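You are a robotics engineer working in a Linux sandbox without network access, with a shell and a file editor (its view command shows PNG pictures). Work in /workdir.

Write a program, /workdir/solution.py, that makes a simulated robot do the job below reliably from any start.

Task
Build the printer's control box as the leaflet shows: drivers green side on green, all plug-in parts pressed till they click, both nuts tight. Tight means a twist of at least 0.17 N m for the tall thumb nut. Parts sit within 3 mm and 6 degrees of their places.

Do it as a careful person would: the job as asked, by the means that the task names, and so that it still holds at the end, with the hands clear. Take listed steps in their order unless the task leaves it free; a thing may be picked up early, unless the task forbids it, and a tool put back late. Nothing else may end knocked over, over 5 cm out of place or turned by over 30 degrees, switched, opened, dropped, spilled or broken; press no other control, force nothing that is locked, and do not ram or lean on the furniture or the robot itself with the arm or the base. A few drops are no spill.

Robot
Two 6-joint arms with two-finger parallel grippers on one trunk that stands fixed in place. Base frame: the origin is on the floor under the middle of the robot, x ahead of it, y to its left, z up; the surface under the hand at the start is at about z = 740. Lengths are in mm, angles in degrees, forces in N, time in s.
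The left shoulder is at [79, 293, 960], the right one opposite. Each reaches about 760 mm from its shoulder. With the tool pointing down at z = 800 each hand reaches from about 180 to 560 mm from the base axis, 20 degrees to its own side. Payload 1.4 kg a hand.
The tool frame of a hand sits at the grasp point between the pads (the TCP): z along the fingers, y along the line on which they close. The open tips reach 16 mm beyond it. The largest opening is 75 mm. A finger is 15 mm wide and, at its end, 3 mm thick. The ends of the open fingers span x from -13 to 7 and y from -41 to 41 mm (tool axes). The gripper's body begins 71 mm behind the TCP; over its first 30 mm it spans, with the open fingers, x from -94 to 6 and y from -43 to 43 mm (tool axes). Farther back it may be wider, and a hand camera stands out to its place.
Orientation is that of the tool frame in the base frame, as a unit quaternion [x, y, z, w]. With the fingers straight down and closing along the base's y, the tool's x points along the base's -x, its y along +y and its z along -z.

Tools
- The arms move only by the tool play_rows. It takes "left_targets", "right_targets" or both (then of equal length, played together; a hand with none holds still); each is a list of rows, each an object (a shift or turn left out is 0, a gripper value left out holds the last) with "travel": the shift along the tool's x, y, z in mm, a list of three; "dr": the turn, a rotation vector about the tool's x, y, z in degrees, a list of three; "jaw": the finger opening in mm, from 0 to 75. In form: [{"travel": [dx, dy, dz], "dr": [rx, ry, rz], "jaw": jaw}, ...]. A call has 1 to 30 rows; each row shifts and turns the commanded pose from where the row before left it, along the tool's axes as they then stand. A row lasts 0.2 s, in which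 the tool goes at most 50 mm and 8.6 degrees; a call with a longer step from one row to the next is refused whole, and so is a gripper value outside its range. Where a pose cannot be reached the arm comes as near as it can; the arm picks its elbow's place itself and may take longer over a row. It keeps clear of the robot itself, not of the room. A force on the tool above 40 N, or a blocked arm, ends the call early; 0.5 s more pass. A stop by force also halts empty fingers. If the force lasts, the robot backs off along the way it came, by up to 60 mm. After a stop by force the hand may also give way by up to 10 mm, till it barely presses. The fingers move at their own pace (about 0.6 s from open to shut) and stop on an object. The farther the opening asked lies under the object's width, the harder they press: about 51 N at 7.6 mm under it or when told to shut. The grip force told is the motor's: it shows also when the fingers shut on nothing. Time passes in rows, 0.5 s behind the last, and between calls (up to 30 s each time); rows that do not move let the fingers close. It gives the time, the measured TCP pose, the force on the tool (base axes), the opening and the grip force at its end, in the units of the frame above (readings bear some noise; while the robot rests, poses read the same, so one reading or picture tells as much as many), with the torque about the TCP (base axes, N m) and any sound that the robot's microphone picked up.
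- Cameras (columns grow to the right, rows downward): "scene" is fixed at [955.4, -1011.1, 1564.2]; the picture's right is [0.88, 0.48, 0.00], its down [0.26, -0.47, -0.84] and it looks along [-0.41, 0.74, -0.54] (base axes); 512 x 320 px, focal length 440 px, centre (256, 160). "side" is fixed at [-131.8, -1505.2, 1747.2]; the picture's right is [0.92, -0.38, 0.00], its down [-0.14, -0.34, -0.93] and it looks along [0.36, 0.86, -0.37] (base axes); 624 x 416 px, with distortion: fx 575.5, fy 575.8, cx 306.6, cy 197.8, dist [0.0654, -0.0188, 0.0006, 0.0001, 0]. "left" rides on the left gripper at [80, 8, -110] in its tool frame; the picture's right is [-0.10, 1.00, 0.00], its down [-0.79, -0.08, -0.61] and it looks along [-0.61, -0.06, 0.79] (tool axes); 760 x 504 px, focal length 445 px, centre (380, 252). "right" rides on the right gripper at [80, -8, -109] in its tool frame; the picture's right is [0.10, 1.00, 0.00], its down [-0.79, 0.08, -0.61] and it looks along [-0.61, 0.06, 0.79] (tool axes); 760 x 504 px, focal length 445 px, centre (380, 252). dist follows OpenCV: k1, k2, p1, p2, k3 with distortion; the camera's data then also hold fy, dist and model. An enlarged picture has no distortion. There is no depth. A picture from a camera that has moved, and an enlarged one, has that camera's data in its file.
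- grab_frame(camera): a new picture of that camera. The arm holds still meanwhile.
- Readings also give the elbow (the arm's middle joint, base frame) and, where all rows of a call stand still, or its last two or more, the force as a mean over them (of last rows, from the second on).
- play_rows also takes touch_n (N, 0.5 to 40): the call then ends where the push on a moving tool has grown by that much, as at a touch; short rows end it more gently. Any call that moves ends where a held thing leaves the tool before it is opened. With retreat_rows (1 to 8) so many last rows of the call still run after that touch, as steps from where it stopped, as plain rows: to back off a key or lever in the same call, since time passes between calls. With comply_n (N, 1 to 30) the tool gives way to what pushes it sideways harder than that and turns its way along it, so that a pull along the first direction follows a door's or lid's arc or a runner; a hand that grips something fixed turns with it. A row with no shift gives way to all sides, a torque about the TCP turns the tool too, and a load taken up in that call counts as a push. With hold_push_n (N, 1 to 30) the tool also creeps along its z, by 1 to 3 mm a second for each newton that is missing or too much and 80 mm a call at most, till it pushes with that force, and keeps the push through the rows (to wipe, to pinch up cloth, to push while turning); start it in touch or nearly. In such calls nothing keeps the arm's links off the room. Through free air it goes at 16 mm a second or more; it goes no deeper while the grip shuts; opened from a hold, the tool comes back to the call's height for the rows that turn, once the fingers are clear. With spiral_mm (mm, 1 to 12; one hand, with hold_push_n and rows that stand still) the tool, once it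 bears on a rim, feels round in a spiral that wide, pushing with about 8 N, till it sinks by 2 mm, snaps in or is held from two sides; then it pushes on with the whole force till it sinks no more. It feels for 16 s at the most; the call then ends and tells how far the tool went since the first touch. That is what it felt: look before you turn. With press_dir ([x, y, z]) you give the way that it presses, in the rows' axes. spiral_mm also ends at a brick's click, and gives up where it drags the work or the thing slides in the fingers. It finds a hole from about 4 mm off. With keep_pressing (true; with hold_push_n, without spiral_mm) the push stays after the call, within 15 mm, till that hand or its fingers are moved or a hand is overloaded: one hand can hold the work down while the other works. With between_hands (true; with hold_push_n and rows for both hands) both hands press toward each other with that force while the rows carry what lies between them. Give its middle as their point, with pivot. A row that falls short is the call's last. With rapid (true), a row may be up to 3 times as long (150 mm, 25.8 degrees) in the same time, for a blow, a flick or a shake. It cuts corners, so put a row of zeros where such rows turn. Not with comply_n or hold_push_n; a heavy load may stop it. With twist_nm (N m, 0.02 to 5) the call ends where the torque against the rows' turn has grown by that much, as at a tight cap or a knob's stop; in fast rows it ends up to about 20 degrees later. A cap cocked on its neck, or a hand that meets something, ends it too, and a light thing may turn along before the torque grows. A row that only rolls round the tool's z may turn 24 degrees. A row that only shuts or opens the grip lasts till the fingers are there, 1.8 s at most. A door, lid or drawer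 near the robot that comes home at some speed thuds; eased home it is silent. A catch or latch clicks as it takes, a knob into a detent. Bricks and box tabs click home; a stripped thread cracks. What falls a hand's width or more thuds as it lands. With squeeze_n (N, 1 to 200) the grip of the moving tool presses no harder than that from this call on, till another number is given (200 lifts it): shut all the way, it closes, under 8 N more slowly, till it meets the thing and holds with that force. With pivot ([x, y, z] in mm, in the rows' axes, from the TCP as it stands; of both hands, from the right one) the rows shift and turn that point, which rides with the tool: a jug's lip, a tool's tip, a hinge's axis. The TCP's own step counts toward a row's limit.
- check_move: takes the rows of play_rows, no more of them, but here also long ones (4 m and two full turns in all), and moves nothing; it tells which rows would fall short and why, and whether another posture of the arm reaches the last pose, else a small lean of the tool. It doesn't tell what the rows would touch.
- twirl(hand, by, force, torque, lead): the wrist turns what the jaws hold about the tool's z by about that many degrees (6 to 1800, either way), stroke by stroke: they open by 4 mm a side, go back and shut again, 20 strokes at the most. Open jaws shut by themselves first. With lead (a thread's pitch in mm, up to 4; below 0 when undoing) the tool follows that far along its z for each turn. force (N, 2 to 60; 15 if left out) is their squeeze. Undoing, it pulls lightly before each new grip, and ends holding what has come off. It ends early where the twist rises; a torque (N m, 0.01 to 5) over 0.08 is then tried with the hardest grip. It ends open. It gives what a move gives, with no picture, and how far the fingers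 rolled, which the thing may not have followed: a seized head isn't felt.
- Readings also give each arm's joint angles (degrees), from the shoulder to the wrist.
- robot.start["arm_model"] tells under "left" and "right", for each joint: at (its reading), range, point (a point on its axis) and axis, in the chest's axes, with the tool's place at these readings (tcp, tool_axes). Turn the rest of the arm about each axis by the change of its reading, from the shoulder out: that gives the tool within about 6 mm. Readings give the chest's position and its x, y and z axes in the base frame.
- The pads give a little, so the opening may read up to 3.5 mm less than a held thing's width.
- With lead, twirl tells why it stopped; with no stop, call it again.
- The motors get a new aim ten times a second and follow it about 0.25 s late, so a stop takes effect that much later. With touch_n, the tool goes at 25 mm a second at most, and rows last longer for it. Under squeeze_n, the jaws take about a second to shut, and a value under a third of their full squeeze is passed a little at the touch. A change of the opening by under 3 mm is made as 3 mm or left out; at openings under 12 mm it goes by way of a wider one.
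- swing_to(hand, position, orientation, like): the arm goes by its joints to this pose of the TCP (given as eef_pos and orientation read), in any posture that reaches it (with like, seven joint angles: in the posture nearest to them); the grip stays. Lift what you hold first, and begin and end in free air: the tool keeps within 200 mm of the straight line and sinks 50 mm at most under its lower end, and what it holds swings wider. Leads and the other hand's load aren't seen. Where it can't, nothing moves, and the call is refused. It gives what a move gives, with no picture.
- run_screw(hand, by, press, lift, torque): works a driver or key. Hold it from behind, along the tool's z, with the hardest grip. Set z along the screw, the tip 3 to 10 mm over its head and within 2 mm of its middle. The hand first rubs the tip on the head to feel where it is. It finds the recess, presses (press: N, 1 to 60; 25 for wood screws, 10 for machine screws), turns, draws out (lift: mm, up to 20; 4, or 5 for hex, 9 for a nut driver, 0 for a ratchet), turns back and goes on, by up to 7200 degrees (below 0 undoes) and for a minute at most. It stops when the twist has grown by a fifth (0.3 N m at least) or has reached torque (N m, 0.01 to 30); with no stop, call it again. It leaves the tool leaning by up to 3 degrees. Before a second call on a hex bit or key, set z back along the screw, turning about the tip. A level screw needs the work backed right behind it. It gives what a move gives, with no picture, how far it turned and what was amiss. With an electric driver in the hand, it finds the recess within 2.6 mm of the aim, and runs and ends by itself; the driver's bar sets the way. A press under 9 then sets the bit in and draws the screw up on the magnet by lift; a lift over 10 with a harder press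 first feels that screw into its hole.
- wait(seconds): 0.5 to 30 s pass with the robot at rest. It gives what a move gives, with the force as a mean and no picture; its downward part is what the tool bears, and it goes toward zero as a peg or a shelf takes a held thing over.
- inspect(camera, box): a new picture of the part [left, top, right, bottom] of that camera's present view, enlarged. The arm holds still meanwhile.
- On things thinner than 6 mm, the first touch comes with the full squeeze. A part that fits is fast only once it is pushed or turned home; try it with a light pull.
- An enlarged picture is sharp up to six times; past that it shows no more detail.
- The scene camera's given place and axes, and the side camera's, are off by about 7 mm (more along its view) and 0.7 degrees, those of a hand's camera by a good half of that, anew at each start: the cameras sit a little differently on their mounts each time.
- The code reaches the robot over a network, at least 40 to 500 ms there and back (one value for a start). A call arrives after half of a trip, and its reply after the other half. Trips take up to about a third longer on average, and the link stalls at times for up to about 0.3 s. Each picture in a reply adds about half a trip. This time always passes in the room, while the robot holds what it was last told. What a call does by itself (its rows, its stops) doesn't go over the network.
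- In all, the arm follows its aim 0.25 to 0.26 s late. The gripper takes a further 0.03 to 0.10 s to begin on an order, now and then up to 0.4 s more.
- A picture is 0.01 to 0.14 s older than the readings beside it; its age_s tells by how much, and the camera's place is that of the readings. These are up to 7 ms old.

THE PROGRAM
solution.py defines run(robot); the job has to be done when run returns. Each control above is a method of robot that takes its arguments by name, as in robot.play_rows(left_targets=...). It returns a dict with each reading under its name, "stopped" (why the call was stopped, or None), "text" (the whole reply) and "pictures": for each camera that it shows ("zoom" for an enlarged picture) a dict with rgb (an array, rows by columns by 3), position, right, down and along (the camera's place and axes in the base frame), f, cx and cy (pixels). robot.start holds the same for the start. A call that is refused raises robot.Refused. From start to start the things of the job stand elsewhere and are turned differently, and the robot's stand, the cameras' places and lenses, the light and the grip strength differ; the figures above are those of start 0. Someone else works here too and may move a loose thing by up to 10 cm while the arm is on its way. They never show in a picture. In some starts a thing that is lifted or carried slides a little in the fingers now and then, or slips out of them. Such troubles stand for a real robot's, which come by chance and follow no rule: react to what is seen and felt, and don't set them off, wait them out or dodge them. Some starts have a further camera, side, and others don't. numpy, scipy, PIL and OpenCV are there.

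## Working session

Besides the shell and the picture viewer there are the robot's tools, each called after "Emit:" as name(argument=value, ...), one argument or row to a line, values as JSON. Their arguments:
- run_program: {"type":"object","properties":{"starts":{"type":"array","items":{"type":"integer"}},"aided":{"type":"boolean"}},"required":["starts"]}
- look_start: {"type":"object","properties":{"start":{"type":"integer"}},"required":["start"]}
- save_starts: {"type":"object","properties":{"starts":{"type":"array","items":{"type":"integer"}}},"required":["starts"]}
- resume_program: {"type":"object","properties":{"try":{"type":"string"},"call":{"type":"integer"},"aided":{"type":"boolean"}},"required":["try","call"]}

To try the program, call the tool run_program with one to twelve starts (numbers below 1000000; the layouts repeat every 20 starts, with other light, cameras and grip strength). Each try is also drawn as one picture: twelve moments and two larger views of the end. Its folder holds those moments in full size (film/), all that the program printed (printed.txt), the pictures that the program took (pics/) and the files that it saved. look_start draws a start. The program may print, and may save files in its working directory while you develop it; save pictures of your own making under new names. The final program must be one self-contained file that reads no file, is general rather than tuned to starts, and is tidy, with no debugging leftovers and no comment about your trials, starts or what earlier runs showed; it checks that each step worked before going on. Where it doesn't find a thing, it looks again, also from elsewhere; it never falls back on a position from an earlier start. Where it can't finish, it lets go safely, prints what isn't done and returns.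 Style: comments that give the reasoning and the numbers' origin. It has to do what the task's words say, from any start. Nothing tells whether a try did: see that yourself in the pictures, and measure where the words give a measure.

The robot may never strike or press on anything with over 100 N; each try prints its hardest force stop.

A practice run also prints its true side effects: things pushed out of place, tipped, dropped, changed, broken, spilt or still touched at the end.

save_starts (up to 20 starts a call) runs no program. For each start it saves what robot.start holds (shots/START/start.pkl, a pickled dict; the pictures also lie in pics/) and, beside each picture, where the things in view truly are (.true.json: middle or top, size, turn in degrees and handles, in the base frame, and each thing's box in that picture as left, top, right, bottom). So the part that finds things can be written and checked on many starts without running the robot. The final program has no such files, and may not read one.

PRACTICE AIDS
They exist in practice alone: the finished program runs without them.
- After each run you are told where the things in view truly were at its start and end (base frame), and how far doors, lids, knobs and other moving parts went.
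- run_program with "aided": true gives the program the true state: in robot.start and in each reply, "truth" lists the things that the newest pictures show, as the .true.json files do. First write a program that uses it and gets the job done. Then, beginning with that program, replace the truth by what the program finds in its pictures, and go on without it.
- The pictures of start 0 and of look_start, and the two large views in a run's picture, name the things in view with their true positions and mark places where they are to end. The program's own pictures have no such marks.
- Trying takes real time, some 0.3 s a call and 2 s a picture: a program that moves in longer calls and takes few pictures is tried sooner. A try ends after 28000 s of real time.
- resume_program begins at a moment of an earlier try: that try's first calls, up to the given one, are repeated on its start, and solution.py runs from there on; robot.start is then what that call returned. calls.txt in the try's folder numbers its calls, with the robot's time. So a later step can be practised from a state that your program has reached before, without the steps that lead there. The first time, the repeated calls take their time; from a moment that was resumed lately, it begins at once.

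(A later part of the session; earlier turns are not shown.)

```bash
cd /workdir; cat src/85_skills.py src/90_job.py
```

```text
# ---------------------------------------------------------------------------
# Skills: taking, passing, and setting in
# ---------------------------------------------------------------------------

def first_look(hand, part, degrees):
    """Measure a part that may be some way from where it was. If a small one fits poorly, it may have tumbled."""
    kind, view, blockers = part.kind, hand.zoom(part.corners, 16), hand.blockers(part)
    found = hand.locate(part, 14, (8, degrees), [view])
    if kind.small and found.score < SURE and found.agreement > 0.3:
        other = recognise(kind, view, carry(found.T, kind.shape.middle), None, blockers)
        if other.score > max(found.score + CLEARLY, SURE):
            found = other
    return hand.note(part, found, view, blockers)


def close_in(hand, part, grasp):
    """Bring the open fingers round a part in steps. After each the part is measured anew by this
    hand's own camera, so the arm's errors drop out."""
    planned, passed, seen = part.T, part is hand.other.load, False
    mark = hand.bench.top if part in hand.bench.built else part
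    hand.travel(part.T @ grasp.T @ shift(-STANDOFF * Z))
    # Where a finger has found no room, open less widely.
    hand.set_jaws(grasp.width + 2 * (PLAY if passed or not part.failed else 2.5))
    for back in (STANDOFF, 24, 9):
        hand.settle(part.T @ grasp.T @ shift(-back * Z), 1.5 if back > 20 else 0.8, tries=2)
        if gap(hand.T, part.T @ grasp.T)[0] > back + 20:
            raise Trouble(f'the {hand.name} hand does not get to the {part.kind.name}')
        before = part.T
        if not seen:
            seen = first_look(hand, mark, 3 if passed else 8)
        elif hand.measure(mark, 4, (3, 3)) and back < 20 and gap(before, part.T)[1] > 10:
            # Close up, the hand's shadow or the plate may hide the part, or lead the fit astray.
            hand.bench.move(part, before)
        if back < STANDOFF and not seen:
            part.lost = not passed
            raise Trouble(f'the {part.kind.name} is not where it was')
        if gap(planned, part.T)[1] > 12:
            if passed:
                hand.other.hold = part.kind.pinched(hand.other.hold.at(inv(part.T) @ hand.other.T))
                part.vouched = True
            raise Trouble(f'the {part.kind.name} is turned otherwise than it seemed')
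    hand.settle(part.T @ grasp.T @ shift(-4 * Z), 0.6, tries=3)
    hand.settle(part.T @ grasp.T, 0.8, tries=2)
    # A finger may have come down on the rim of a board. That will do if the pads have enough of the part.
    kind, got = part.kind, grasp.at(inv(part.T) @ hand.T)
    short = (inv(got.T) @ grasp.T)[2, 3] > grasp.depth - (0.5 if hand.touching else -1)
    if short and (passed or not kind.small or kind.overlap(kind.pinched(got).T, got.width, 0.7) < 3):
        raise Trouble(f'something is in the way beside the {part.kind.name}')


def grip(hand, part, grasp):
    """Shut the fingers. The pads give by up to 3.5 mm; they centre the part and line it up."""
    hand.shut()
    if not max(grasp.width - 4.5, 0.8) < hand.opening < grasp.width + (2 if part.kind.small else 3.5):
        part.lost = part is not hand.other.load
        hand.set_jaws(max(hand.opening, grasp.width) + 2 * PLAY)
        raise Trouble(f'the {hand.name} hand missed the {part.kind.name}')
    hand.load, hand.hold, part.vouched = part, part.kind.pinched(grasp.at(inv(part.T) @ hand.T)), False


def let_go(hand, opening, back=STANDOFF):
    hand.load = None
    hand.set_jaws(opening)
    hand.follow([hand.T @ shift(-back * Z)], pace=12)


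def take(hand, part, grasp):
    """Grip a part that lies or that the other hand holds. If that fails, back off and shun this grasp,
    unless it was planned on a wrong attitude. Two views may keep contradicting each other on that,
    so from the third such surprise on it is shunned as well."""
    planned = part.T
    try:
        close_in(hand, part, grasp)
        grip(hand, part, grasp)
    except Trouble:
        surprise = gap(planned, part.T)[1] > 12
        part.surprises += surprise
        if not surprise or part.surprises >= 3:
            part.failed.append(grasp)
        let_go(hand, max(hand.opening, grasp.width + 2 * PLAY))
        raise
    part.failed, part.surprises = [], 0


def check_load(hand):
    """Measure how the load sits in the fingers. If that fits poorly it may have swung far round, so
    look for it in any attitude; or the light may spoil the picture, so turn the hand a little.
    The other hand has the better view, so an attitude that it has vouched for stands."""
    def worth(found):
        held = kind.overlap(inv(hand.mount @ found.T) @ shift(2 * Z), hand.opening + 1, 2.5) > 0
        doubted = part.vouched and gap(hand.eye @ found.T, part.T)[1] > 12
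        return found.score * (kind.accepts(found) and held and not doubted)

    part, kind = hand.load, hand.load.kind
    for _ in range(3):
        view, blockers = hand.zoom(part.corners, 12), hand.blockers(part)
        found = hand.locate(part, 8, (4, 6), [view])
        if worth(found) < SURE:
            pads = carry(hand.T, [12 * Z])
            view = hand.zoom(pads, 1.8 * kind.shape.radius)
            other = max((recognise(kind, view, carry(inv(hand.eye), place), None, blockers)
                         for place in (part.middle, pads[0])), key=worth)
            if worth(other) > max(worth(found) + CLEARLY, 1):
                found = other
        if worth(found) and hand.note(part, found, view, blockers) or part.vouched:
            return
        hand.travel(hand.T @ spin(25 * np.sign(hand.q[5]) * hand.arm.side * Z))
    raise Trouble(f'the {kind.name} does not show in the {hand.name} hand')


def lift(hand):
    """Go straight up; and with a load, which may slip out, away from the table's near edge."""
    hand.follow([shift(25 * Z) @ hand.T], pace=10)
    T = hand.kept_out(hand.T, hand.extent)
    inward = shift(over(400, T[0, 3]) * X) @ T
    hand.follow(hand.arm.line(hand.T, T) + [inward] * bool(hand.load and hand.arm.room(inward) > 4))


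def pick(hand, part, grasp):
    hand.other.withdraw()
    take(hand, part, grasp)
    lift(hand)
    check_load(hand)


def hand_over(giver, grasp, T):
    """The giver holds its load out at pose T, and the other hand takes it with this grasp."""
    taker, part = giver.other, giver.load
    taker.withdraw()
    giver.travel(T)
    giver.settle(T, 3, tries=1)
    planned = giver.hold
    check_load(giver)
    if gap(planned.T, giver.hold.T)[1] > 10 or not np.isfinite(pass_costs(part.kind, [giver.hold], [grasp], -1)).all():
        raise Trouble(f'the {part.kind.name} has slid in the {giver.name} hand')
    part.vouched = False
    take(taker, part, grasp)
    let_go(giver, giver.hold.width + 2 * PLAY, STANDOFF + 15)
    giver.withdraw()
    check_load(taker)


def push(hand, force, rows=5, **options):
    """Bear straight down with this force (N); through free air the tool goes about 16 mm a second."""
    stopped = hand.play([{}] * rows, hold_push_n=force, press_dir=hand.downward, **options)['stopped']
    if stopped:
        raise Trouble(f'the {hand.name} hand was stopped: {stopped}')


def release(hand):
    """Let the bent arm relax before opening, lest it spring aside and take the part along.
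    Tells whether that went smoothly."""
    opening, hand.load, smooth = hand.hold.width + 2 * PLAY, None, False
    with contextlib.suppress(Trouble):
        push(hand, 2)
        smooth = not hand.play([{}] * 5, comply_n=1)['stopped']
    with contextlib.suppress(Trouble):
        let_go(hand, opening)
    return smooth


def misfit(part, base, seat):
    """How far the part's feet are off their places sideways, and how high the highest of them is."""
    feet = part.kind.feet
    off = carry(inv(base.T @ seat) @ part.T, feet) - feet
    return norm(off[:, :2], axis=1).max(), off[:, 2].max()


def watch(watcher, T):
    """Set a hand to look on while the other holds its load at pose T. It measures the box first, then stands still."""
    bench, hand, card = watcher.bench, watcher.other, watcher.bench.top
    hand.withdraw()
    for _ in range(2):
        watcher.travel(lookout(watcher, T))
        watcher.set_jaws(75)
        L('watch', watcher.name, watcher.eye[:3, 3] - card.middle)  #D
        if watcher.measure(card, 14, (8, 3)):
            watcher.measure(bench.built[0], 3, (1, 1))
            return
    card.lost = True
    raise Trouble('the box is not where it was')


def compare(hand, base, seat, reach):
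    """Measure the load and what it goes on through the same lens, so that the camera's errors cancel.
    The hood hides the case, so there it is the lens of the other hand, which has seen the case before."""
    part, before = hand.load, hand.hold.T
    if part.kind is HOOD:
        shows = hand.other.measure(part, reach, (reach / 2, 3))
        hand.hold = hand.hold.at(inv(part.T) @ hand.T)
        return shows
    near = hand.zoom(np.vstack([part.corners, carry(base.T @ seat, part.kind.bulk.corners)]), 4)
    if not hand.measure(part, 4, (2, 4), [near]):
        check_load(hand)
    if gap(before, hand.hold.T)[1] > 15:
        raise Trouble(f'the {part.kind.name} has turned in the {hand.name} hand')
    views = [hand.zoom(base.corners, reach + 2)] + [near] * part.kind.small
    return hand.measure(base, reach, (reach / 2, 2), views)


def hover(hand, base, seat, height):
    """The tool's pose with the load's feet this high over their holes."""
    return base.T @ seat @ shift((hand.load.kind.entry + height) * Z) @ hand.hold.T


def aim(hand, base, seat):
    """Bring the feet close over the seat. The joints have some backlash that the readings don't show,
    so the last word is the camera's."""
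    def aimed(within):
        sideways, high = misfit(hand.load, base, seat)
        L('aim', height, '%.1f' % sideways, off(hand, base, seat))  #D
        return sideways < within and high < hand.load.kind.entry + 5.5

    height = 7
    hand.follow([hover(hand, base, seat, height)], pace=10)
    for _ in range(4):
        compare(hand, base, seat, 4)
        if aimed(0.8):
            return
        for _ in range(4):
            height = max(height - 1.3, 3)
            hand.follow([hover(hand, base, seat, height)], pace=10)
            if aimed(0.6):
                break


# If well aimed tries miss, the load is measured a little wrongly; then the aim goes round the seat.
ASIDE = [0 * X] * 2 + [radius * turn(degrees * Z) @ X for radius, first in ((1.1, 0), (1.7, 45), (2.4, 0))
                       for degrees in first + np.array([0, 180, 90, 270])]


def insert(hand, base, seat):
    """Lower the load until its feet are in their holes.

    Each move of the soft arm ends up to a millimetre off, about the play that the feet have, and the
    arm is too soft to slide them sideways. So aim, touch down lightly, and on a miss lift and aim anew.
    """
    part, kind, misses = hand.load, hand.load.kind, 0
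    hand.other.withdraw()
    if kind is HOOD:
        watch(hand.other, hover(hand, base, seat, 0))
    hand.travel(hover(hand, base, seat, 32))
    seen = compare(hand, base, seat, 14)
    hand.follow([hover(hand, base, seat, 16)], pace=10)
    seen |= compare(hand, base, seat, 6 if seen else 14)
    for _ in range(seen * (len(ASIDE) if kind.small else 8)):
        target = seat @ shift(ASIDE[misses])
        aim(hand, base, target)
        push(hand, 4, rows=5 + int(kind.entry / 2))
        compare(hand, base, seat, 4)
        L('peck', misses, kind.name, '%.1f %.1f' % misfit(part, base, seat), off(hand, base, seat), 'votes %.2f' % part.votes)  #D
        sideways, high = misfit(part, base, seat)
        # From 2.2 mm off, a driver's pins go down outside the socket's walls.
        if high < kind.entry - kind.caught and sideways < (1.6 if kind is DRIVER else 4):
            return
        misses += misfit(part, base, target)[0] < 1
        hand.follow([shift((kind.entry + 7 - high) * Z) @ hand.T], pace=10)
    base.lost = True
    part.failed.append(hand.hold)
    raise Trouble(f'the {kind.name} does not find its place')


def press_home(hand, base, seat):
    """Push harder and harder, up to the 30 N that the tool allows, until the part clicks."""
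    part = hand.load
    sunk = misfit(part, base, seat)[1] < 2
    for force in (12, 19, 24, 27, 30, 30):
        if 'snap' in hand.bench.heard:
            break
        push(hand, force)
    if 'snap' not in hand.bench.heard:
        push(hand, 2)
        if part.kind is FUSE and sunk:
            # Its blades would have stopped it higher up, so they point the other way.
            hand.hold = hand.hold.at(FUSE.mimics[0] @ hand.hold.T)
        else:
            part.failed.append(hand.hold)
        raise Trouble(f'the {part.kind.name} does not click')


def sits(hand, part, base, seat):
    """Whether the part, let go, shows on its seat: within the task's 3 mm and 6 degrees.

    Under the hood little of the case shows, but a hood that isn't on its studs lies aslant or far off.
    """
    if part.kind is HOOD:
        hand = hand.other
    else:
        hand.measure(base, 8, (4, 2))
    if not hand.measure(part, 8, (4, 4)):
        return False
    # It can't lie deeper than its seat. If it seems to, its distance from the camera is misjudged.
    ray, deep = part.middle - hand.eye[:3, 3], over(0, (inv(base.T @ seat) @ part.T)[2, 3]) * part.kind.small
    distance, degrees = gap(base.T @ seat, shift(ray * min(deep, 4) / ray[2]) @ part.T)
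    L('sits', part.kind.name, '%.1f %.1f' % (distance, degrees), (inv(base.T @ seat) @ part.T)[:3, 3], turn_of(inv(base.T @ seat) @ part.T))  #D
    # A card or hood that rests on a pin's tip instead of around it is tilted by more than this.
    return distance < (7 if part.kind is HOOD else 2.6) and degrees < {CARD: 2.2, HOOD: 3.3}.get(part.kind, 5)


def circling(T, stud, degrees):
    """Poses that carry T round a stud (a pose, with z along it), clockwise from above."""
    return [stud @ spin(-step * Z) @ inv(stud) @ T for step in np.linspace(0, degrees, int(degrees / 7.5) + 2)]


def bear_on(hand, T, force, **options):
    """Press down with shut fingertips at pose T."""
    hand.travel(shift(30 * Z) @ T)
    hand.shut()
    hand.settle(shift(12 * Z) @ T, 1, tries=3)
    push(hand, 5, rows=10)
    # One hand may see a place up to 10 mm from where the other does.
    if gap(hand.T, shift(5 * Z) @ T)[0] > 17:
        raise Trouble(f'the {hand.name} hand does not bear where it should')
    push(hand, force, **options)


# Squeeze (N) and twist (N m) for a nut. While it runs freely the squeeze is light, since a hard one rocks the
# box. The last twist is half as much again as the task's 0.17, since it is only reckoned from the motors.
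RUNNING, TIGHTENING = (14, 0.1), (200, 0.26)


def screw_down(hand, nut, hood, seat, grasp, stroke):
    """Turn the nut stroke by stroke until it is down, and then until two strokes running end at the full twist.

    The fingers go by the hood, which shows far better than the nut between them. The nut is down after
    6 turns; 10 leave room for slip.
    """
    opening, down, stops = 40, False, 0
    close_in(hand, hood, Grasp(grasp, opening - 2 * PLAY, 6))
    # The box may creep round, but the hand has been planned with little room to follow that.
    from_stud = shift(-(hood.T @ seat)[:3, 3]) @ hood.T @ grasp
    for turned in range(stroke, 10 * 360, stroke):
        squeeze, twist = TIGHTENING if down else RUNNING
        try:
            hand.shut(squeeze)
            if abs(hand.opening - 23) > 4:
                hand.bench.built.remove(nut)
                nut.lost = True
                raise Trouble('the fingers do not find the nut on its stud')
            start = hand.T
            stopped = hand.follow(circling(start, hood.T @ seat, stroke)[1:], twist_nm=twist)
            L('stroke', down, stopped, '%.0f' % gap(start, hand.T)[1], 'w', hand.opening, 'at', (inv(hood.T @ seat) @ hand.T)[:3, 3], 'F', np.array(hand.read('contact_force')), 'Tq', np.array(hand.read('ft_torque')) * 100, tru('nut', nut), tru('case'))  #D
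        finally:
            hand.set_jaws(opening)
        stops = stops + 1 if down and stopped else 0
        down = down or stopped or turned > 6 * 360
        if stops == 2:
            return
        # The way back leads over the knob's top: an open finger that caught on the hood would drag the box along.
        back = circling(shift((hood.T @ seat)[:3, 3]) @ from_stud, hood.T @ seat, gap(start, hand.T)[1])[::-1]
        hand.follow([shift(14 * Z) @ T for T in [hand.T] + back])
        if not hand.measure(hood, 8, (4, 2)):
            raise Trouble('the box has moved')
        hand.settle(shift((hood.T @ seat)[:3, 3]) @ from_stud, 1.5, tries=3)
    raise Trouble('the nut does not come tight')


# ---------------------------------------------------------------------------
# The job
# ---------------------------------------------------------------------------

WANTED = {CASE: 1, CARD: 1, HOOD: 1, DRIVER: 4, TERMINAL: 1, FUSE: 1, NUT: 2}


class Job:
    """The leaflet's steps; done counts those that are finished, and staged is where the case was pulled to."""

    # Most troubles are noticed before anything is touched and cost only seconds, so a step may be tried often.
    TRIES = 36

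    def __init__(self, robot):
        self.bench, self.done, self.staged = Bench(robot), 0, None

    def known(self, kind):
        """The parts of a kind that have been found; if none is loose, look for more first."""
        bench = self.bench
        if all(part in bench.built for part in bench.parts if part.kind is kind):
            survey(bench, {kind: sum(part.kind is kind for part in bench.parts) + 1})
        parts = [part for part in bench.parts if part.kind is kind and part not in bench.built]
        if not parts:
            raise Trouble(f'no {kind.name} is to be found')
        return parts

    def built(self, kind):
        return next(part for part in self.bench.built if part.kind is kind)

    def find_again(self, part):
        """Search for a lost part, first near where it was."""
        bench = self.bench
        if part in bench.built:
            part.lost, part = False, bench.top
            part.lost = True
        count = sum(other.kind is part.kind and not other.lost for other in bench.parts)
        if survey(bench, {part.kind: count + 1}, near=part.middle):
            raise Trouble(f'the {part.kind.name} is not to be found again')
        found = bench.parts.pop()
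        twin = min(part.kind.twins, key=lambda twin: gap(found.T @ twin, part.T)[1])
        if max(gap(found.T @ twin, part.T)) > 20:
            part.failed = []
        bench.move(part, found.T @ twin)
        part.lost, part.votes = False, found.votes

    def put_aside(self, hand):
        """Set the load down where it is handy for the step that is due, and let go."""
        part, (_, base_kind, seat) = hand.load, STEPS[self.done]
        to_go = costs_to_go(self.bench, part, self.built(base_kind).T @ seat) if part.kind.small else None
        _, T = resting_place(hand, to_go)
        L('aside', hand.name, _, T[:3, 3])  #D
        hand.other.withdraw()
        hand.travel(shift((TABLE + 35 - carry(T, hand.extent)[:, 2].min()) * Z) @ T)
        push(hand, 3, rows=25)
        part.lost, part.failed, part.surprises = True, [], 0
        release(hand)

    def recover(self):
        """After trouble, make sure of what the hands hold and of where the parts are."""
        for hand in self.bench.hands:
            if hand.load and hand.opening < 0.8:
                hand.load.lost, hand.load = True, None
            if hand.load:
                with contextlib.suppress(Trouble):
                    hand.other.withdraw()
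                lift(hand)
                # After much trouble with one hold, it is best to begin afresh.
                with contextlib.suppress(Trouble):
                    if len(hand.load.failed) < 3:
                        check_load(hand)
                        continue
                self.put_aside(hand)
        for part in [part for part in self.bench.parts if part.lost]:
            if part.lost:
                self.find_again(part)

    def attempt(self, step, *arguments):
        """Try a step until it works. A ValueError comes from a choice among poses of which none was left."""
        for tries in range(self.TRIES):
            try:
                if tries or any(part.lost for part in self.bench.parts):
                    self.recover()
                return step(*arguments)
            except (Trouble, ValueError) as trouble:
                print(f'Trouble: {trouble}')
                L('TROUBLE', trouble)  #D
        raise Trouble(f'gave up after {self.TRIES} tries')

    def stage_case(self):
        """The hands can point straight down only near the robot. Pull the case there by an ear, if need be."""
        bench = self.bench
        bench.built = bench.built or self.known(CASE)
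        case, steps = self.built(CASE), STEPS[self.done:]
        loads = [(self.known(kind)[0], seat) for kind, _, seat in steps if not kind.small]
        for moves in range(3):
            options = case_options(bench, case, loads, [seat for kind, _, seat in steps if kind is NUT])
            move, work, hand, i, goal = min(options, key=lambda option: option[0] * (1 + 2 * moves) + option[1])
            L('stage', options[0][1], move, work, hand and hand.name, goal[:3, 3], heading(goal[:3, 0]))  #D
            if hand is None:
                break
            hand.other.withdraw()
            take(hand, case, CASE.grasps[i].at(pick_options(hand, case)[1][i]))
            start, held = case.T, inv(case.T) @ hand.T
            goal = shift((start - goal)[2, 3] * Z) @ goal
            n = int(max(gap(start, goal)[0] / 12, gap(start, goal)[1] / 4)) + 1
            way = [blend(start, goal, (k + 1) / n) for k in range(n)]
            try:
                hand.follow([T @ held for T in way], pace=20)
                hand.settle(goal @ held, 4, tries=1)
                hand.play([{}] * 5, comply_n=1)
            finally:
                # Whatever lay close to the way may have been pushed along.
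                for part in bench.parts:
                    part.lost |= min(CASE.bulk.clearance(carry(inv(T), part.corners)).min() for T in way) < 15
                case.lost = True
                let_go(hand, 50)
            self.recover()
        self.staged = case.T

    def pick_best(self, kind, base, seat):
        """Pick the part, hand and grasp that lead to the seat most easily."""
        bench, options = self.bench, []
        for part in self.known(kind):
            to_go = costs_to_go(bench, part, base.T @ seat)
            for hand in bench.hands:
                costs, poses = pick_options(hand, part)
                # At worst the part is laid down somewhere handier, and taken anew.
                costs += np.minimum(to_go[hand], RELAY + FROM_HANDY)
                i = costs.argmin()
                options.append((costs[i], hand, part, kind.grasps[i].at(poses[i])))
        cost, hand, part, grasp = min(options, key=lambda option: option[0])
        if not np.isfinite(cost):
            part.lost = True
            raise Trouble(f'no way shows to take the {kind.name}')
        L('pick', kind.name, '%.1f' % cost, hand.name, part.middle, desc(grasp))  #D
        pick(hand, part, grasp)
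        return hand

    def fetch(self, kind, base, seat):
        """Get a part into a hand, held so that it can be set in. Returns the hand, and the seat as the part fits it."""
        bench = self.bench
        hand = next((hand for hand in bench.hands if hand.load), None) or self.pick_best(kind, base, seat)
        part = hand.load
        for _ in range(5):
            costs, twins = finish_options(hand, part, [hand.hold], base.T @ seat)
            to_go, onward = costs_to_go(bench, part, base.T @ seat), np.full(1, np.inf)
            if kind.small:
                onward = pass_costs(kind, [hand.hold], kind.grasps)[0] + to_go[hand.other]
                onward += [10 * sum(map(grasp.likeness, part.failed)) for grasp in kind.grasps]
            L('holding', desc(hand.hold), 'finish %.1f onward %.1f' % (costs[0], onward.min()))  #D
            if costs[0] + 12 * sum(map(hand.hold.likeness, part.failed)) <= min(onward.min(), 45):
                return hand, seat @ twins[0]
            poses, options = meeting_poses(hand), [(np.inf, None, None)]
            for i in np.argsort(onward)[:min(16, np.isfinite(onward).sum())]:
                cost, T = meeting(hand, poses, inv(hand.hold.T) @ kind.grasps[i].T)
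                options.append((onward[i] + cost, kind.grasps[i], T))
            cost, grasp, T = min(options, key=lambda option: option[0])
            if grasp is None or cost > RELAY + FROM_HANDY and cost > RELAY + resting_place(hand, to_go)[0]:
                break
            L('pass %.1f' % cost, desc(grasp), T[:3, 3], T[:3, 2] * 100)  #D
            hand_over(hand, grasp, T)
            hand = hand.other
        self.put_aside(hand)
        raise Trouble(f'the {kind.name} could not be turned in the hands')

    def set_in(self, kind, base, seat):
        """Fetch a part and set it on its seat. Returns the hand, the part and the seat as the part fits it."""
        hand, seat = self.fetch(kind, base, seat)
        checkpoint(self, 'holding ' + kind.name)  #D
        self.bench.heard = ''
        insert(hand, base, seat)
        checkpoint(self, 'inserted ' + kind.name)  #D
        return hand, hand.load, seat

    def lay(self, kind, base, seat):
        """Card and hood lie loosely on their pins."""
        hand, part, seat = self.set_in(kind, base, seat)
        release(hand)
        if not sits(hand, part, base, seat):
            part.lost = True
            raise Trouble(f'the {kind.name} does not sit in its place')
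        self.bench.build_in(part, base.T @ seat)

    def plug(self, kind, base, seat):
        """The small parts click. Where a jolt or the picture leaves a doubt, press once more from above."""
        hand, part, seat = self.set_in(kind, base, seat)
        press_home(hand, base, seat)
        sure = release(hand) & sits(hand, part, base, seat)
        self.bench.build_in(part, base.T @ seat)
        if not sure:
            with contextlib.suppress(Trouble):
                bear_on(hand, pose(hand.T, carry(part.T, kind.bulk.corners[:, 2].max() * Z)) @ shift(-TIP * Z), 28)
            with contextlib.suppress(Trouble):
                lift(hand)

    def fasten(self, kind, hood, seat):
        """Start a nut, unless that has been done. Then one hand turns it,
        and the other keeps the box from spinning along."""
        bench = self.bench
        nut = next((part for part in bench.parts if part.kind is kind and part.T[2, 2] > 0.95
                    and gap(part.T, hood.T @ seat @ shift(3 * Z))[0] < 12), None)
        if not nut:
            hand, nut, _ = self.set_in(kind, hood, seat)
            hand.follow(circling(hand.T, nut.T, FIRST_TURN)[1:], hold_push_n=3, press_dir=hand.downward)
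            release(hand)
        if nut not in bench.built:
            bench.build_in(nut, hood.T @ seat @ shift(6 * Z))
            checkpoint(self, 'started')  #D
        cost, hand, grasp, stroke, holder = fastening_plan(bench, hood.T, seat)
        if not np.isfinite(cost):
            self.stage_case()
            raise Trouble('the hands do not reach the nut')
        L('tighten', cost, hand.name, stroke, tilt_of(grasp), holder[:3, 3], holder[:3, 2] * 100)  #D
        hand.withdraw()
        try:
            # 135 mm from the nut, the full twist pulls sideways with 2 N; a push of 20 N easily holds that.
            bear_on(hand.other, holder, 20, keep_pressing=True)
            screw_down(hand, nut, hood, seat, grasp, stroke)
            nut.T = hood.T @ seat
        except Trouble:
            hood.lost = True
            raise
        finally:
            for each in (hand, hand.other):
                with contextlib.suppress(Trouble):
                    lift(each)
                    each.withdraw()

    def install(self, kind, base_kind, seat):
        """One step of the leaflet. Should the box have been moved, it may first have to be pulled back."""
        if not any(hand.load for hand in self.bench.hands) and max(gap(self.staged, self.built(CASE).T)) > 30:
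            self.stage_case()
        (self.fasten if kind is NUT else self.plug if kind.small else self.lay)(kind, self.built(base_kind), seat)

    def prepare(self):
        self.attempt(calibrate_on_card, self.bench)
        self.attempt(survey, self.bench, WANTED)
        checkpoint(self, 'surveyed')  #D
        self.attempt(self.stage_case)
        checkpoint(self, 'staged')  #D

    def build(self):
        for step in STEPS[self.done:]:
            self.attempt(self.install, *step)
            self.done += 1
            checkpoint(self, 'done %d' % self.done)  #D

    def clear_hands(self):
        for hand in self.bench.hands:
            with contextlib.suppress(Trouble):
                if hand.load:
                    self.put_aside(hand)
                hand.withdraw()


def run(robot):
    job = Job(robot)
    try:
        job.prepare()
        job.build()
        print('The control box is built.')
    except Trouble as trouble:
        print(f'Stopped: {trouble}. Not done: {", ".join(kind.name for kind, _, _ in STEPS[job.done:])}.')
    finally:
        job.clear_hands()
```

```bash
cd /workdir; cat lo.sh; W=230 ./lo.sh 031_start1013 736 790; cat src/60_hand.py
```

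```text
#!/bin/bash
# lo.sh run [from [to]] [-m]: the log without (or with -m: with) the motion lines
f=$(ls -d /workdir/runs/$1)/log.txt; a=${2:-0}; b=${3:-99999}
awk -v a=$a -v b=$b -v m=$4 '$1>=a && $1<=b && (m=="-m" || $3!=".")' $f | sed 's/array//g; s/np.float64//g; s/  */ /g; s/\[ /[/g; s/ \]/]/g' | cut -c1-${W:-190}
 736 1220 measure l thumb nut OK q0.47 a0.84 n146 moved(tool) [-0.1 -0. 0.3] [-0.1 -0.2 0.] vs truth [0.5 0.8 -3.9] yaw -57/52 tilt 1/0 
 737 1220 measure l hood OK q0.82 a0.76 n581 moved(tool) [0.3 -0.5 0.1] [-0.2 -0.1 0.4] vs truth [-0.4 1.4 -3.9] yaw -148/-147 tilt 1/0 
 737 1220 peck 0 thumb nut 0.9 6.7 off [-0.8 0.2 6.7] [-0.2 0.2 0.5] votes 0.00
 737 1220 == checkpoint 737 inserted thumb nut
 742 1235 == checkpoint 742 started
 742 1235 tighten 4.7954203654653105 left 140 11.999999999999988 [342.2 72.5 799.5] [22. 26.2 -94.]
 755 1264 TROUBLE the left hand does not follow
 759 1271 identify l hood OK [409.5 117.7 766.] q0.59 a0.84 n652 low 11 vs truth [1.9 -0.8 -0.7] yaw -151/-150 tilt 1/0
 759 1271 tighten 5.147460620861271 left 140 12.000000000000139 [359.8 56. 801.7] [22. 26.2 -94.]
 773 1307 TROUBLE the left hand does not follow
 776 1311 identify l hood OK [376. 96.9 766.] q0.61 a0.94 n557 low 11 vs truth [2.4 -0.7 -1.5] yaw 30/-150 tilt 0/0
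 776 1311 tighten 5.133623635368629 left 140 12.000000000000139 [360.7 56.8 800.6] [22. 26.2 -94.]
 789 1343 TROUBLE the left hand does not follow


# ---------------------------------------------------------------------------
# A hand: its motions and its camera
# ---------------------------------------------------------------------------

class Trouble(Exception):
    """A step has gone wrong; it may be tried again."""


class Part:
    """A thing that has been found, with its pose T in the base frame.

    failed     are the grasps that went wrong on it.
    surprises  counts how often it has turned out to lie otherwise than it seemed.
    lost       it has to be searched for.
    vouched    while one hand holds it, the other has seen its attitude.
    votes      is the evidence that it is this way round.
    """

    def __init__(self, kind, T):
        self.kind, self.T = kind, T
        self.failed, self.surprises, self.lost, self.vouched, self.votes = [], 0, False, False, 0

    def vote(self, found, view, blockers):
        """Which way round a part is shows only in a few colours, so all its pictures get a say."""
        if self.kind.handed:
            self.votes += found.agreement - overlay(self.kind.shape, found.T @ flip(Z), view, blockers)[1]
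            if self.votes < 0:
                self.votes, found.T = -self.votes, found.T @ flip(Z)

    @property
    def middle(self):
        return carry(self.T, self.kind.shape.middle)

    @property
    def corners(self):
        return carry(self.T, self.kind.bulk.corners)


# The part of the table that the hands can serve, as cells 30 mm apart.
CELLS = np.array(list(itertools.product(range(130, 700, 30), range(-500, 660, 30), [TABLE + 10])), float)


class Bench:
    """The robot's latest readings, and what is known of the table."""

    def __init__(self, robot):
        self.robot, self.readings = robot, dict(robot.start)
        self.parts, self.built, self.lookouts, self.heard = [], [], [], ''
        self.random, self.roughness = np.random.default_rng(0), np.ones(len(CELLS))
        self.hands = [Hand(self, 'left', 1), Hand(self, 'right', -1)]
        self.hands[0].other, self.hands[1].other = self.hands[1], self.hands[0]
        # Corners of the ground that is known to be free of tall things: at first that before the robot.
        self.ground = np.array([[100, -600], [100, 600], [480, 0]], float)

    def call(self, control, **arguments):
        try:
            reply = getattr(self.robot, control)(**arguments)
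        except self.robot.Refused as refusal:
            raise Trouble(f'{control} was refused: {refusal}')
        self.readings.update(reply)
        self.heard += ''.join(line for line in reply['text'].splitlines() if line.startswith('heard'))
        return reply

    def add(self, part):
        self.parts.append(part)
        self.ground = np.vstack([self.ground, part.corners[:, :2]])

    def knows(self, part):
        """Whether a find is only another sight of a known part. Where parts are built in, a fit may be far off."""
        def within(other):
            if other in self.built and part.kind is NUT:
                return 32
            return 20 if other in self.built and gap(other.T, part.T)[1] < 12 else 10

        return any(other.kind is part.kind and not other.lost and norm(other.middle - part.middle) < within(other)
                   for other in self.parts)

    def build_in(self, part, T):
        part.T = T
        self.built.append(part)

    @property
    def top(self):
        """The box is told by its uppermost large part."""
        return [part for part in self.built if not part.kind.small][-1]

    def move(self, part, T):
        """Note a part's new pose; what has been built moves as one."""
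        change = T @ inv(part.T)
        for other in self.built if part in self.built else [part]:
            other.T = change @ other.T

    def beyond(self, points):
        """How far each point lies outside the known ground; below 0 inside."""
        sides = ConvexHull(self.ground).equations
        return (points[:, :2] @ sides[:, :2].T + sides[:, 2]).max(1)

    def overstep(self, points):
        """How far points pass into the leaflet, which stands behind all parts and leans back by 20 degrees."""
        return (points[..., 0] - 0.36 * (points[..., 2] - TABLE)).max(-1) - self.ground[:, 0].max() - 20


# The tool's attitudes from which the camera is tried: any heading, and leaning up to 40 degrees.
ATTITUDES = np.array([turn(yaw * Z) @ turn(pitch * Y) @ turn(lean * X) @ DOWN for yaw in range(0, 360, 20)
                      for pitch in (-40, -20, 0, 20, 40) for lean in (-20, 0, 20)])


class Hand:
    """One arm with its gripper and camera. load is the part that it holds, and hold the grasp on it."""

    # The lowest point of hand and load travels this far above the table: over the parts and the bin's rim.
    TRAVEL = 95

    def __init__(self, bench, name, side):
        self.bench, self.name, self.arm = bench, name, Arm(side)
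        self.load = self.hold = self.other = None
        self.rest = pose(DOWN, [250, 440 * side, 970])
        picture = bench.readings['pictures'][name]
        axes = Rotation.from_matrix(np.c_[picture['right'], picture['down'], picture['along']]).as_matrix()
        self.mount = inv(self.reading) @ pose(axes, picture['position'])
        self.white, self.f, self.size = white_of(picture['rgb']), picture['f'], np.array(picture['rgb'].shape[1::-1])

    def read(self, what):
        return self.bench.readings[f'{self.name}_{what}']

    @property
    def reading(self):
        return pose(Rotation.from_quat(self.read('orientation')).as_matrix(), self.read('eef_pos'))

    @property
    def q(self):
        """The joints, from the pose: that is told more finely than they are."""
        return self.arm.inverse(self.reading)

    @property
    def T(self):
        return self.arm.true_pose(self.q)

    @property
    def downward(self):
        return (-self.T[2, :3]).tolist()

    @property
    def opening(self):
        return self.read('grip_width')

    @property
    def touching(self):
        """At rest in free air the force reads under 4 N."""
        return norm(self.read('contact_force')) > 6.5

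    @property
    def extent(self):
        """The corners of the hand and its load, in the tool's frame."""
        corners = gripper(round(self.opening)).corners
        return np.vstack([corners, carry(inv(self.hold.T), self.load.kind.bulk.corners)]) if self.load else corners

    # --- Motion

    def act(self, control, **arguments):
        """One call to the robot, after which the load must still be between the fingers."""
        before = self.opening
        reply = self.bench.call(control, **arguments)
        if self.load:
            self.bench.move(self.load, self.T @ inv(self.hold.T))
            if self.opening < before - 1.5:
                raise Trouble(f'the {self.load.kind.name} slipped in the {self.name} hand')
        return reply

    def play(self, rows, **options):
        return self.act('play_rows', **{f'{self.name}_targets': rows}, **options)

    def follow(self, path, pace=35, **options):
        """Move through true poses, at most pace mm a row. A still row at the end lets the soft arm come to rest.

        Tells whether a twist that was asked for has ended the move."""
        rows, here = [], self.reading
        for T in path:
            there = self.arm.forward(self.arm.nearest(T))
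            distance, degrees = gap(here, there)
            # A row may turn by 8.6 degrees.
            n = int(max(distance / pace, degrees / 8)) + 1
            poses = [blend(here, there, i / n) for i in range(n + 1)]
            steps = [inv(a) @ b for a, b in zip(poses, poses[1:])]
            rows += [{'travel': step[:3, 3].tolist(), 'dr': turn_of(step).tolist()} for step in steps]
            here = there
        rows.append({})
        for first in range(0, len(rows), 30):
            stopped = self.play(rows[first:first + 30], **options)['stopped']
            if stopped and 'twist_nm' in options and 'torque' in stopped:
                return True
            if stopped:
                raise Trouble(f'the {self.name} hand was stopped: {stopped}')
        return False

    def settle(self, T, within=0.6, tries=4, pace=20):
        """Go straight to T. The soft joints leave the tool some millimetres off, so ask again for the rest."""
        for _ in range(tries):
            distance, degrees = gap(self.T, T)
            if distance < within and degrees < 1.2 * within or self.touching:
                break
            self.follow([T], pace)

    def kept_out(self, T, extent):
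        """T, raised to the travelling height, and moved off the robot's body and the leaflet as far as needed."""
        T = self.arm.cleared(shift(over(TABLE + self.TRAVEL, carry(T, extent)[:, 2].min()) * Z) @ T, 18)
        return shift(-over(self.bench.overstep(carry(T, extent)), 0) * X) @ T

    def travel(self, T):
        """Go anywhere: up, across and down. The TCP goes straight while the wrist turns joint by joint,
        which never runs into a joint's end. If the other hand is in the way, go round."""
        here, extent = self.T, self.extent
        own, other = gripper(round(self.opening)), gripper(round(self.other.opening))
        best = None
        for via in ([], [T @ shift(-90 * Z)], [self.rest, T @ shift(-90 * Z)]):
            ends, path = [self.kept_out(P, extent) for P in (here, *via, T)], []
            for A, B in zip(ends, ends[1:]):
                a, b = self.arm.nearest(A), self.arm.nearest(B)
                for share in np.linspace(0, 1, int(max(np.abs(b - a).max() / 7, gap(A, B)[0] / 33)) + 2):
                    path.append(self.kept_out(self.arm.placed(a + share * (b - a), blend(A, B, share)[:3, 3]), extent))
            points = carry_each(inv(self.other.T) @ np.array(path), np.vstack([own.skin, extent]))
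            clear = other.clearance(points.reshape(-1, 3)).min()
            if best is None or clear > best[0] + 5:
                best = clear, path
            if clear > 25:
                break
        path = best[1]
        self.follow(self.arm.line(here, path[0]) + path[1:] + self.arm.line(path[-1], T))
        if max(gap(self.T, self.arm.true_pose(self.arm.nearest(T)))) > 25:
            self.untangle()
            raise Trouble(f'the {self.name} hand does not follow')

    def untangle(self):
        """Rows can't lead the arm out of a wrong posture. A swing by the joints can, but may sink by 50 mm."""
        if carry(self.T, self.extent)[:, 2].min() > TABLE + 80:
            self.act('swing_to', hand=self.name, position=self.rest[:3, 3].tolist(), orientation=[0, 1, 0, 0],
                     like=np.insert(self.arm.inverse(self.rest), 2, 0).tolist())

    def withdraw(self):
        """Make room for the other hand. A load stays low over the table, in case it slips out."""
        T = pose(DOWN, [380, 330 * self.arm.side, 880]) if self.load else self.rest
        if gap(self.T, T)[0] > 30:
            self.travel(T)

    def set_jaws(self, opening):
        """Changes under 3 mm aren't made as asked, so they are left out."""
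        if abs(opening - self.opening) >= 3:
            self.play([{'jaw': float(min(opening, 75))}])

    def shut(self, squeeze=200):
        self.play([{'jaw': 0}], squeeze_n=squeeze)

    # --- Camera

    @property
    def eye(self):
        return self.T @ self.mount

    def photo(self):
        return View(self.bench.call('grab_frame', camera=self.name)['pictures'][self.name], self.white)

    def zoom(self, points, margin):
        """An enlarged picture of these points (base frame), with a margin in mm."""
        points = carry(inv(self.eye), points)
        size, f = self.size, self.f
        pixels = points[:, :2] / np.maximum(points[:, 2:], 20) * f + size / 2
        low, high = (np.clip(a, 0, size) for a in (pixels.min(0), pixels.max(0)))
        half = size / 2 * np.clip(((high - low + 2 * margin * f / points[:, 2].mean()) / size).max(), 1 / 6, 1)
        middle = np.clip((low + high) / 2, half, size - half)
        reply = self.bench.call('inspect', camera=self.name, box=np.r_[middle - half, middle + half].tolist())
        return View(reply['pictures']['zoom'], self.white)

    def blockers(self, part=None):
        """What may hide a part from this camera, as (shape, pose in the camera's frame)."""
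        back = inv(self.eye)
        found = [(fingers(round(self.opening)), inv(self.mount))] + [(STAND, back)] * bool(self.eye[0, 3] < PLATE[0])
        if part and gap(self.other.T, part.T)[0] < 150:
            tool = part.T @ self.other.hold.T if part is self.other.load else self.other.T
            found.append((fingers(round(self.other.opening)), back @ tool))
        return found + [(other.kind.shape, back @ other.T) for other in self.bench.parts if part and other is not part
                        and norm(other.middle - part.middle) < other.kind.shape.radius + part.kind.shape.radius + 40]

    def locate(self, part, reach, doubt, views):
        """Fit a part near its last pose; reach (mm) and doubt (mm, degrees) say how far off that may be."""
        T, mm, degrees = inv(self.eye) @ part.T, np.full(3, doubt[0], float), np.full(3, doubt[1], float)
        if part in self.bench.built:
            # The box stays flat on the table, which the calibrated camera sees within 1.5 degrees.
            up = part.T[2, :3]
            T = T @ spin(unit(np.cross(Z, up)) * over(angle(Z, up), 1.5))
            mm[2], degrees[:2] = mm[2] / 2, 1
        elif part is self.load and max(gap(part.kind.pinched(self.hold).T, self.hold.T)) < 3:
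            # Between flat pads it can only slide along them and swing about the line on which they close.
            pinched = part.kind.pinched(self.hold).T
            T, across = inv(pinched @ self.mount), np.abs(pinched[:3, 1]) > 0.5
            mm[across], degrees[~across] = 0.3, 0.4
        if part.kind is NUT:
            degrees[2] = max(degrees[2], 5)
        return max((track(shape, T, views, self.blockers(part), reach, (mm, degrees)) for shape in part.kind.looks),
                   key=lambda found: found.score)

    def measure(self, part, reach, doubt, views=None):
        """Correct a part's pose from a picture. Tells whether the part shows there."""
        views = views or [self.zoom(part.corners, reach + 2)]
        return self.note(part, self.locate(part, reach, doubt, views), views[0], self.blockers(part))

    def note(self, part, found, view, blockers):
        if not part.kind.accepts(found):
            return False
        if gap(self.eye @ found.T, part.T)[1] > 60:
            part.votes = 0
        part.vote(found, view, blockers)
        if part.kind is NUT:
            # Its turn about its own axis is ours to choose: as it was or, lying, with a grip's axis level.
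            axes = (self.eye @ found.T)[:3, :3]
            lying = abs(axes[2, 2]) < 0.8 and part not in (self.load, self.other.load)
            found.T = found.T @ spin(heading((Z if lying else part.T[:3, 0]) @ axes) * Z)
        self.bench.move(part, self.eye @ found.T)
        if part is self.load:
            self.hold = self.hold.at(inv(self.mount @ found.T))
        return True

    def viewpoints(self, target, distance, height=TRAVEL, steep=43):
        """The safe poses in which the camera looks steeply at target, 15 degrees above its axis, over the fingers."""
        ray = self.mount[:3, :3] @ unit([0, -0.27, 1])
        turns = ATTITUDES[ATTITUDES[:, 2] @ ray < -np.sin(np.radians(steep))]
        poses = stack(turns, target - turns @ (self.mount[:3, 3] + distance * ray))
        points = carry_each(poses, self.extent)
        return poses[(self.arm.room(poses) > 6) & (points[..., 2].min(1) > TABLE + height)
                     & (self.bench.overstep(points) < 0)]
```

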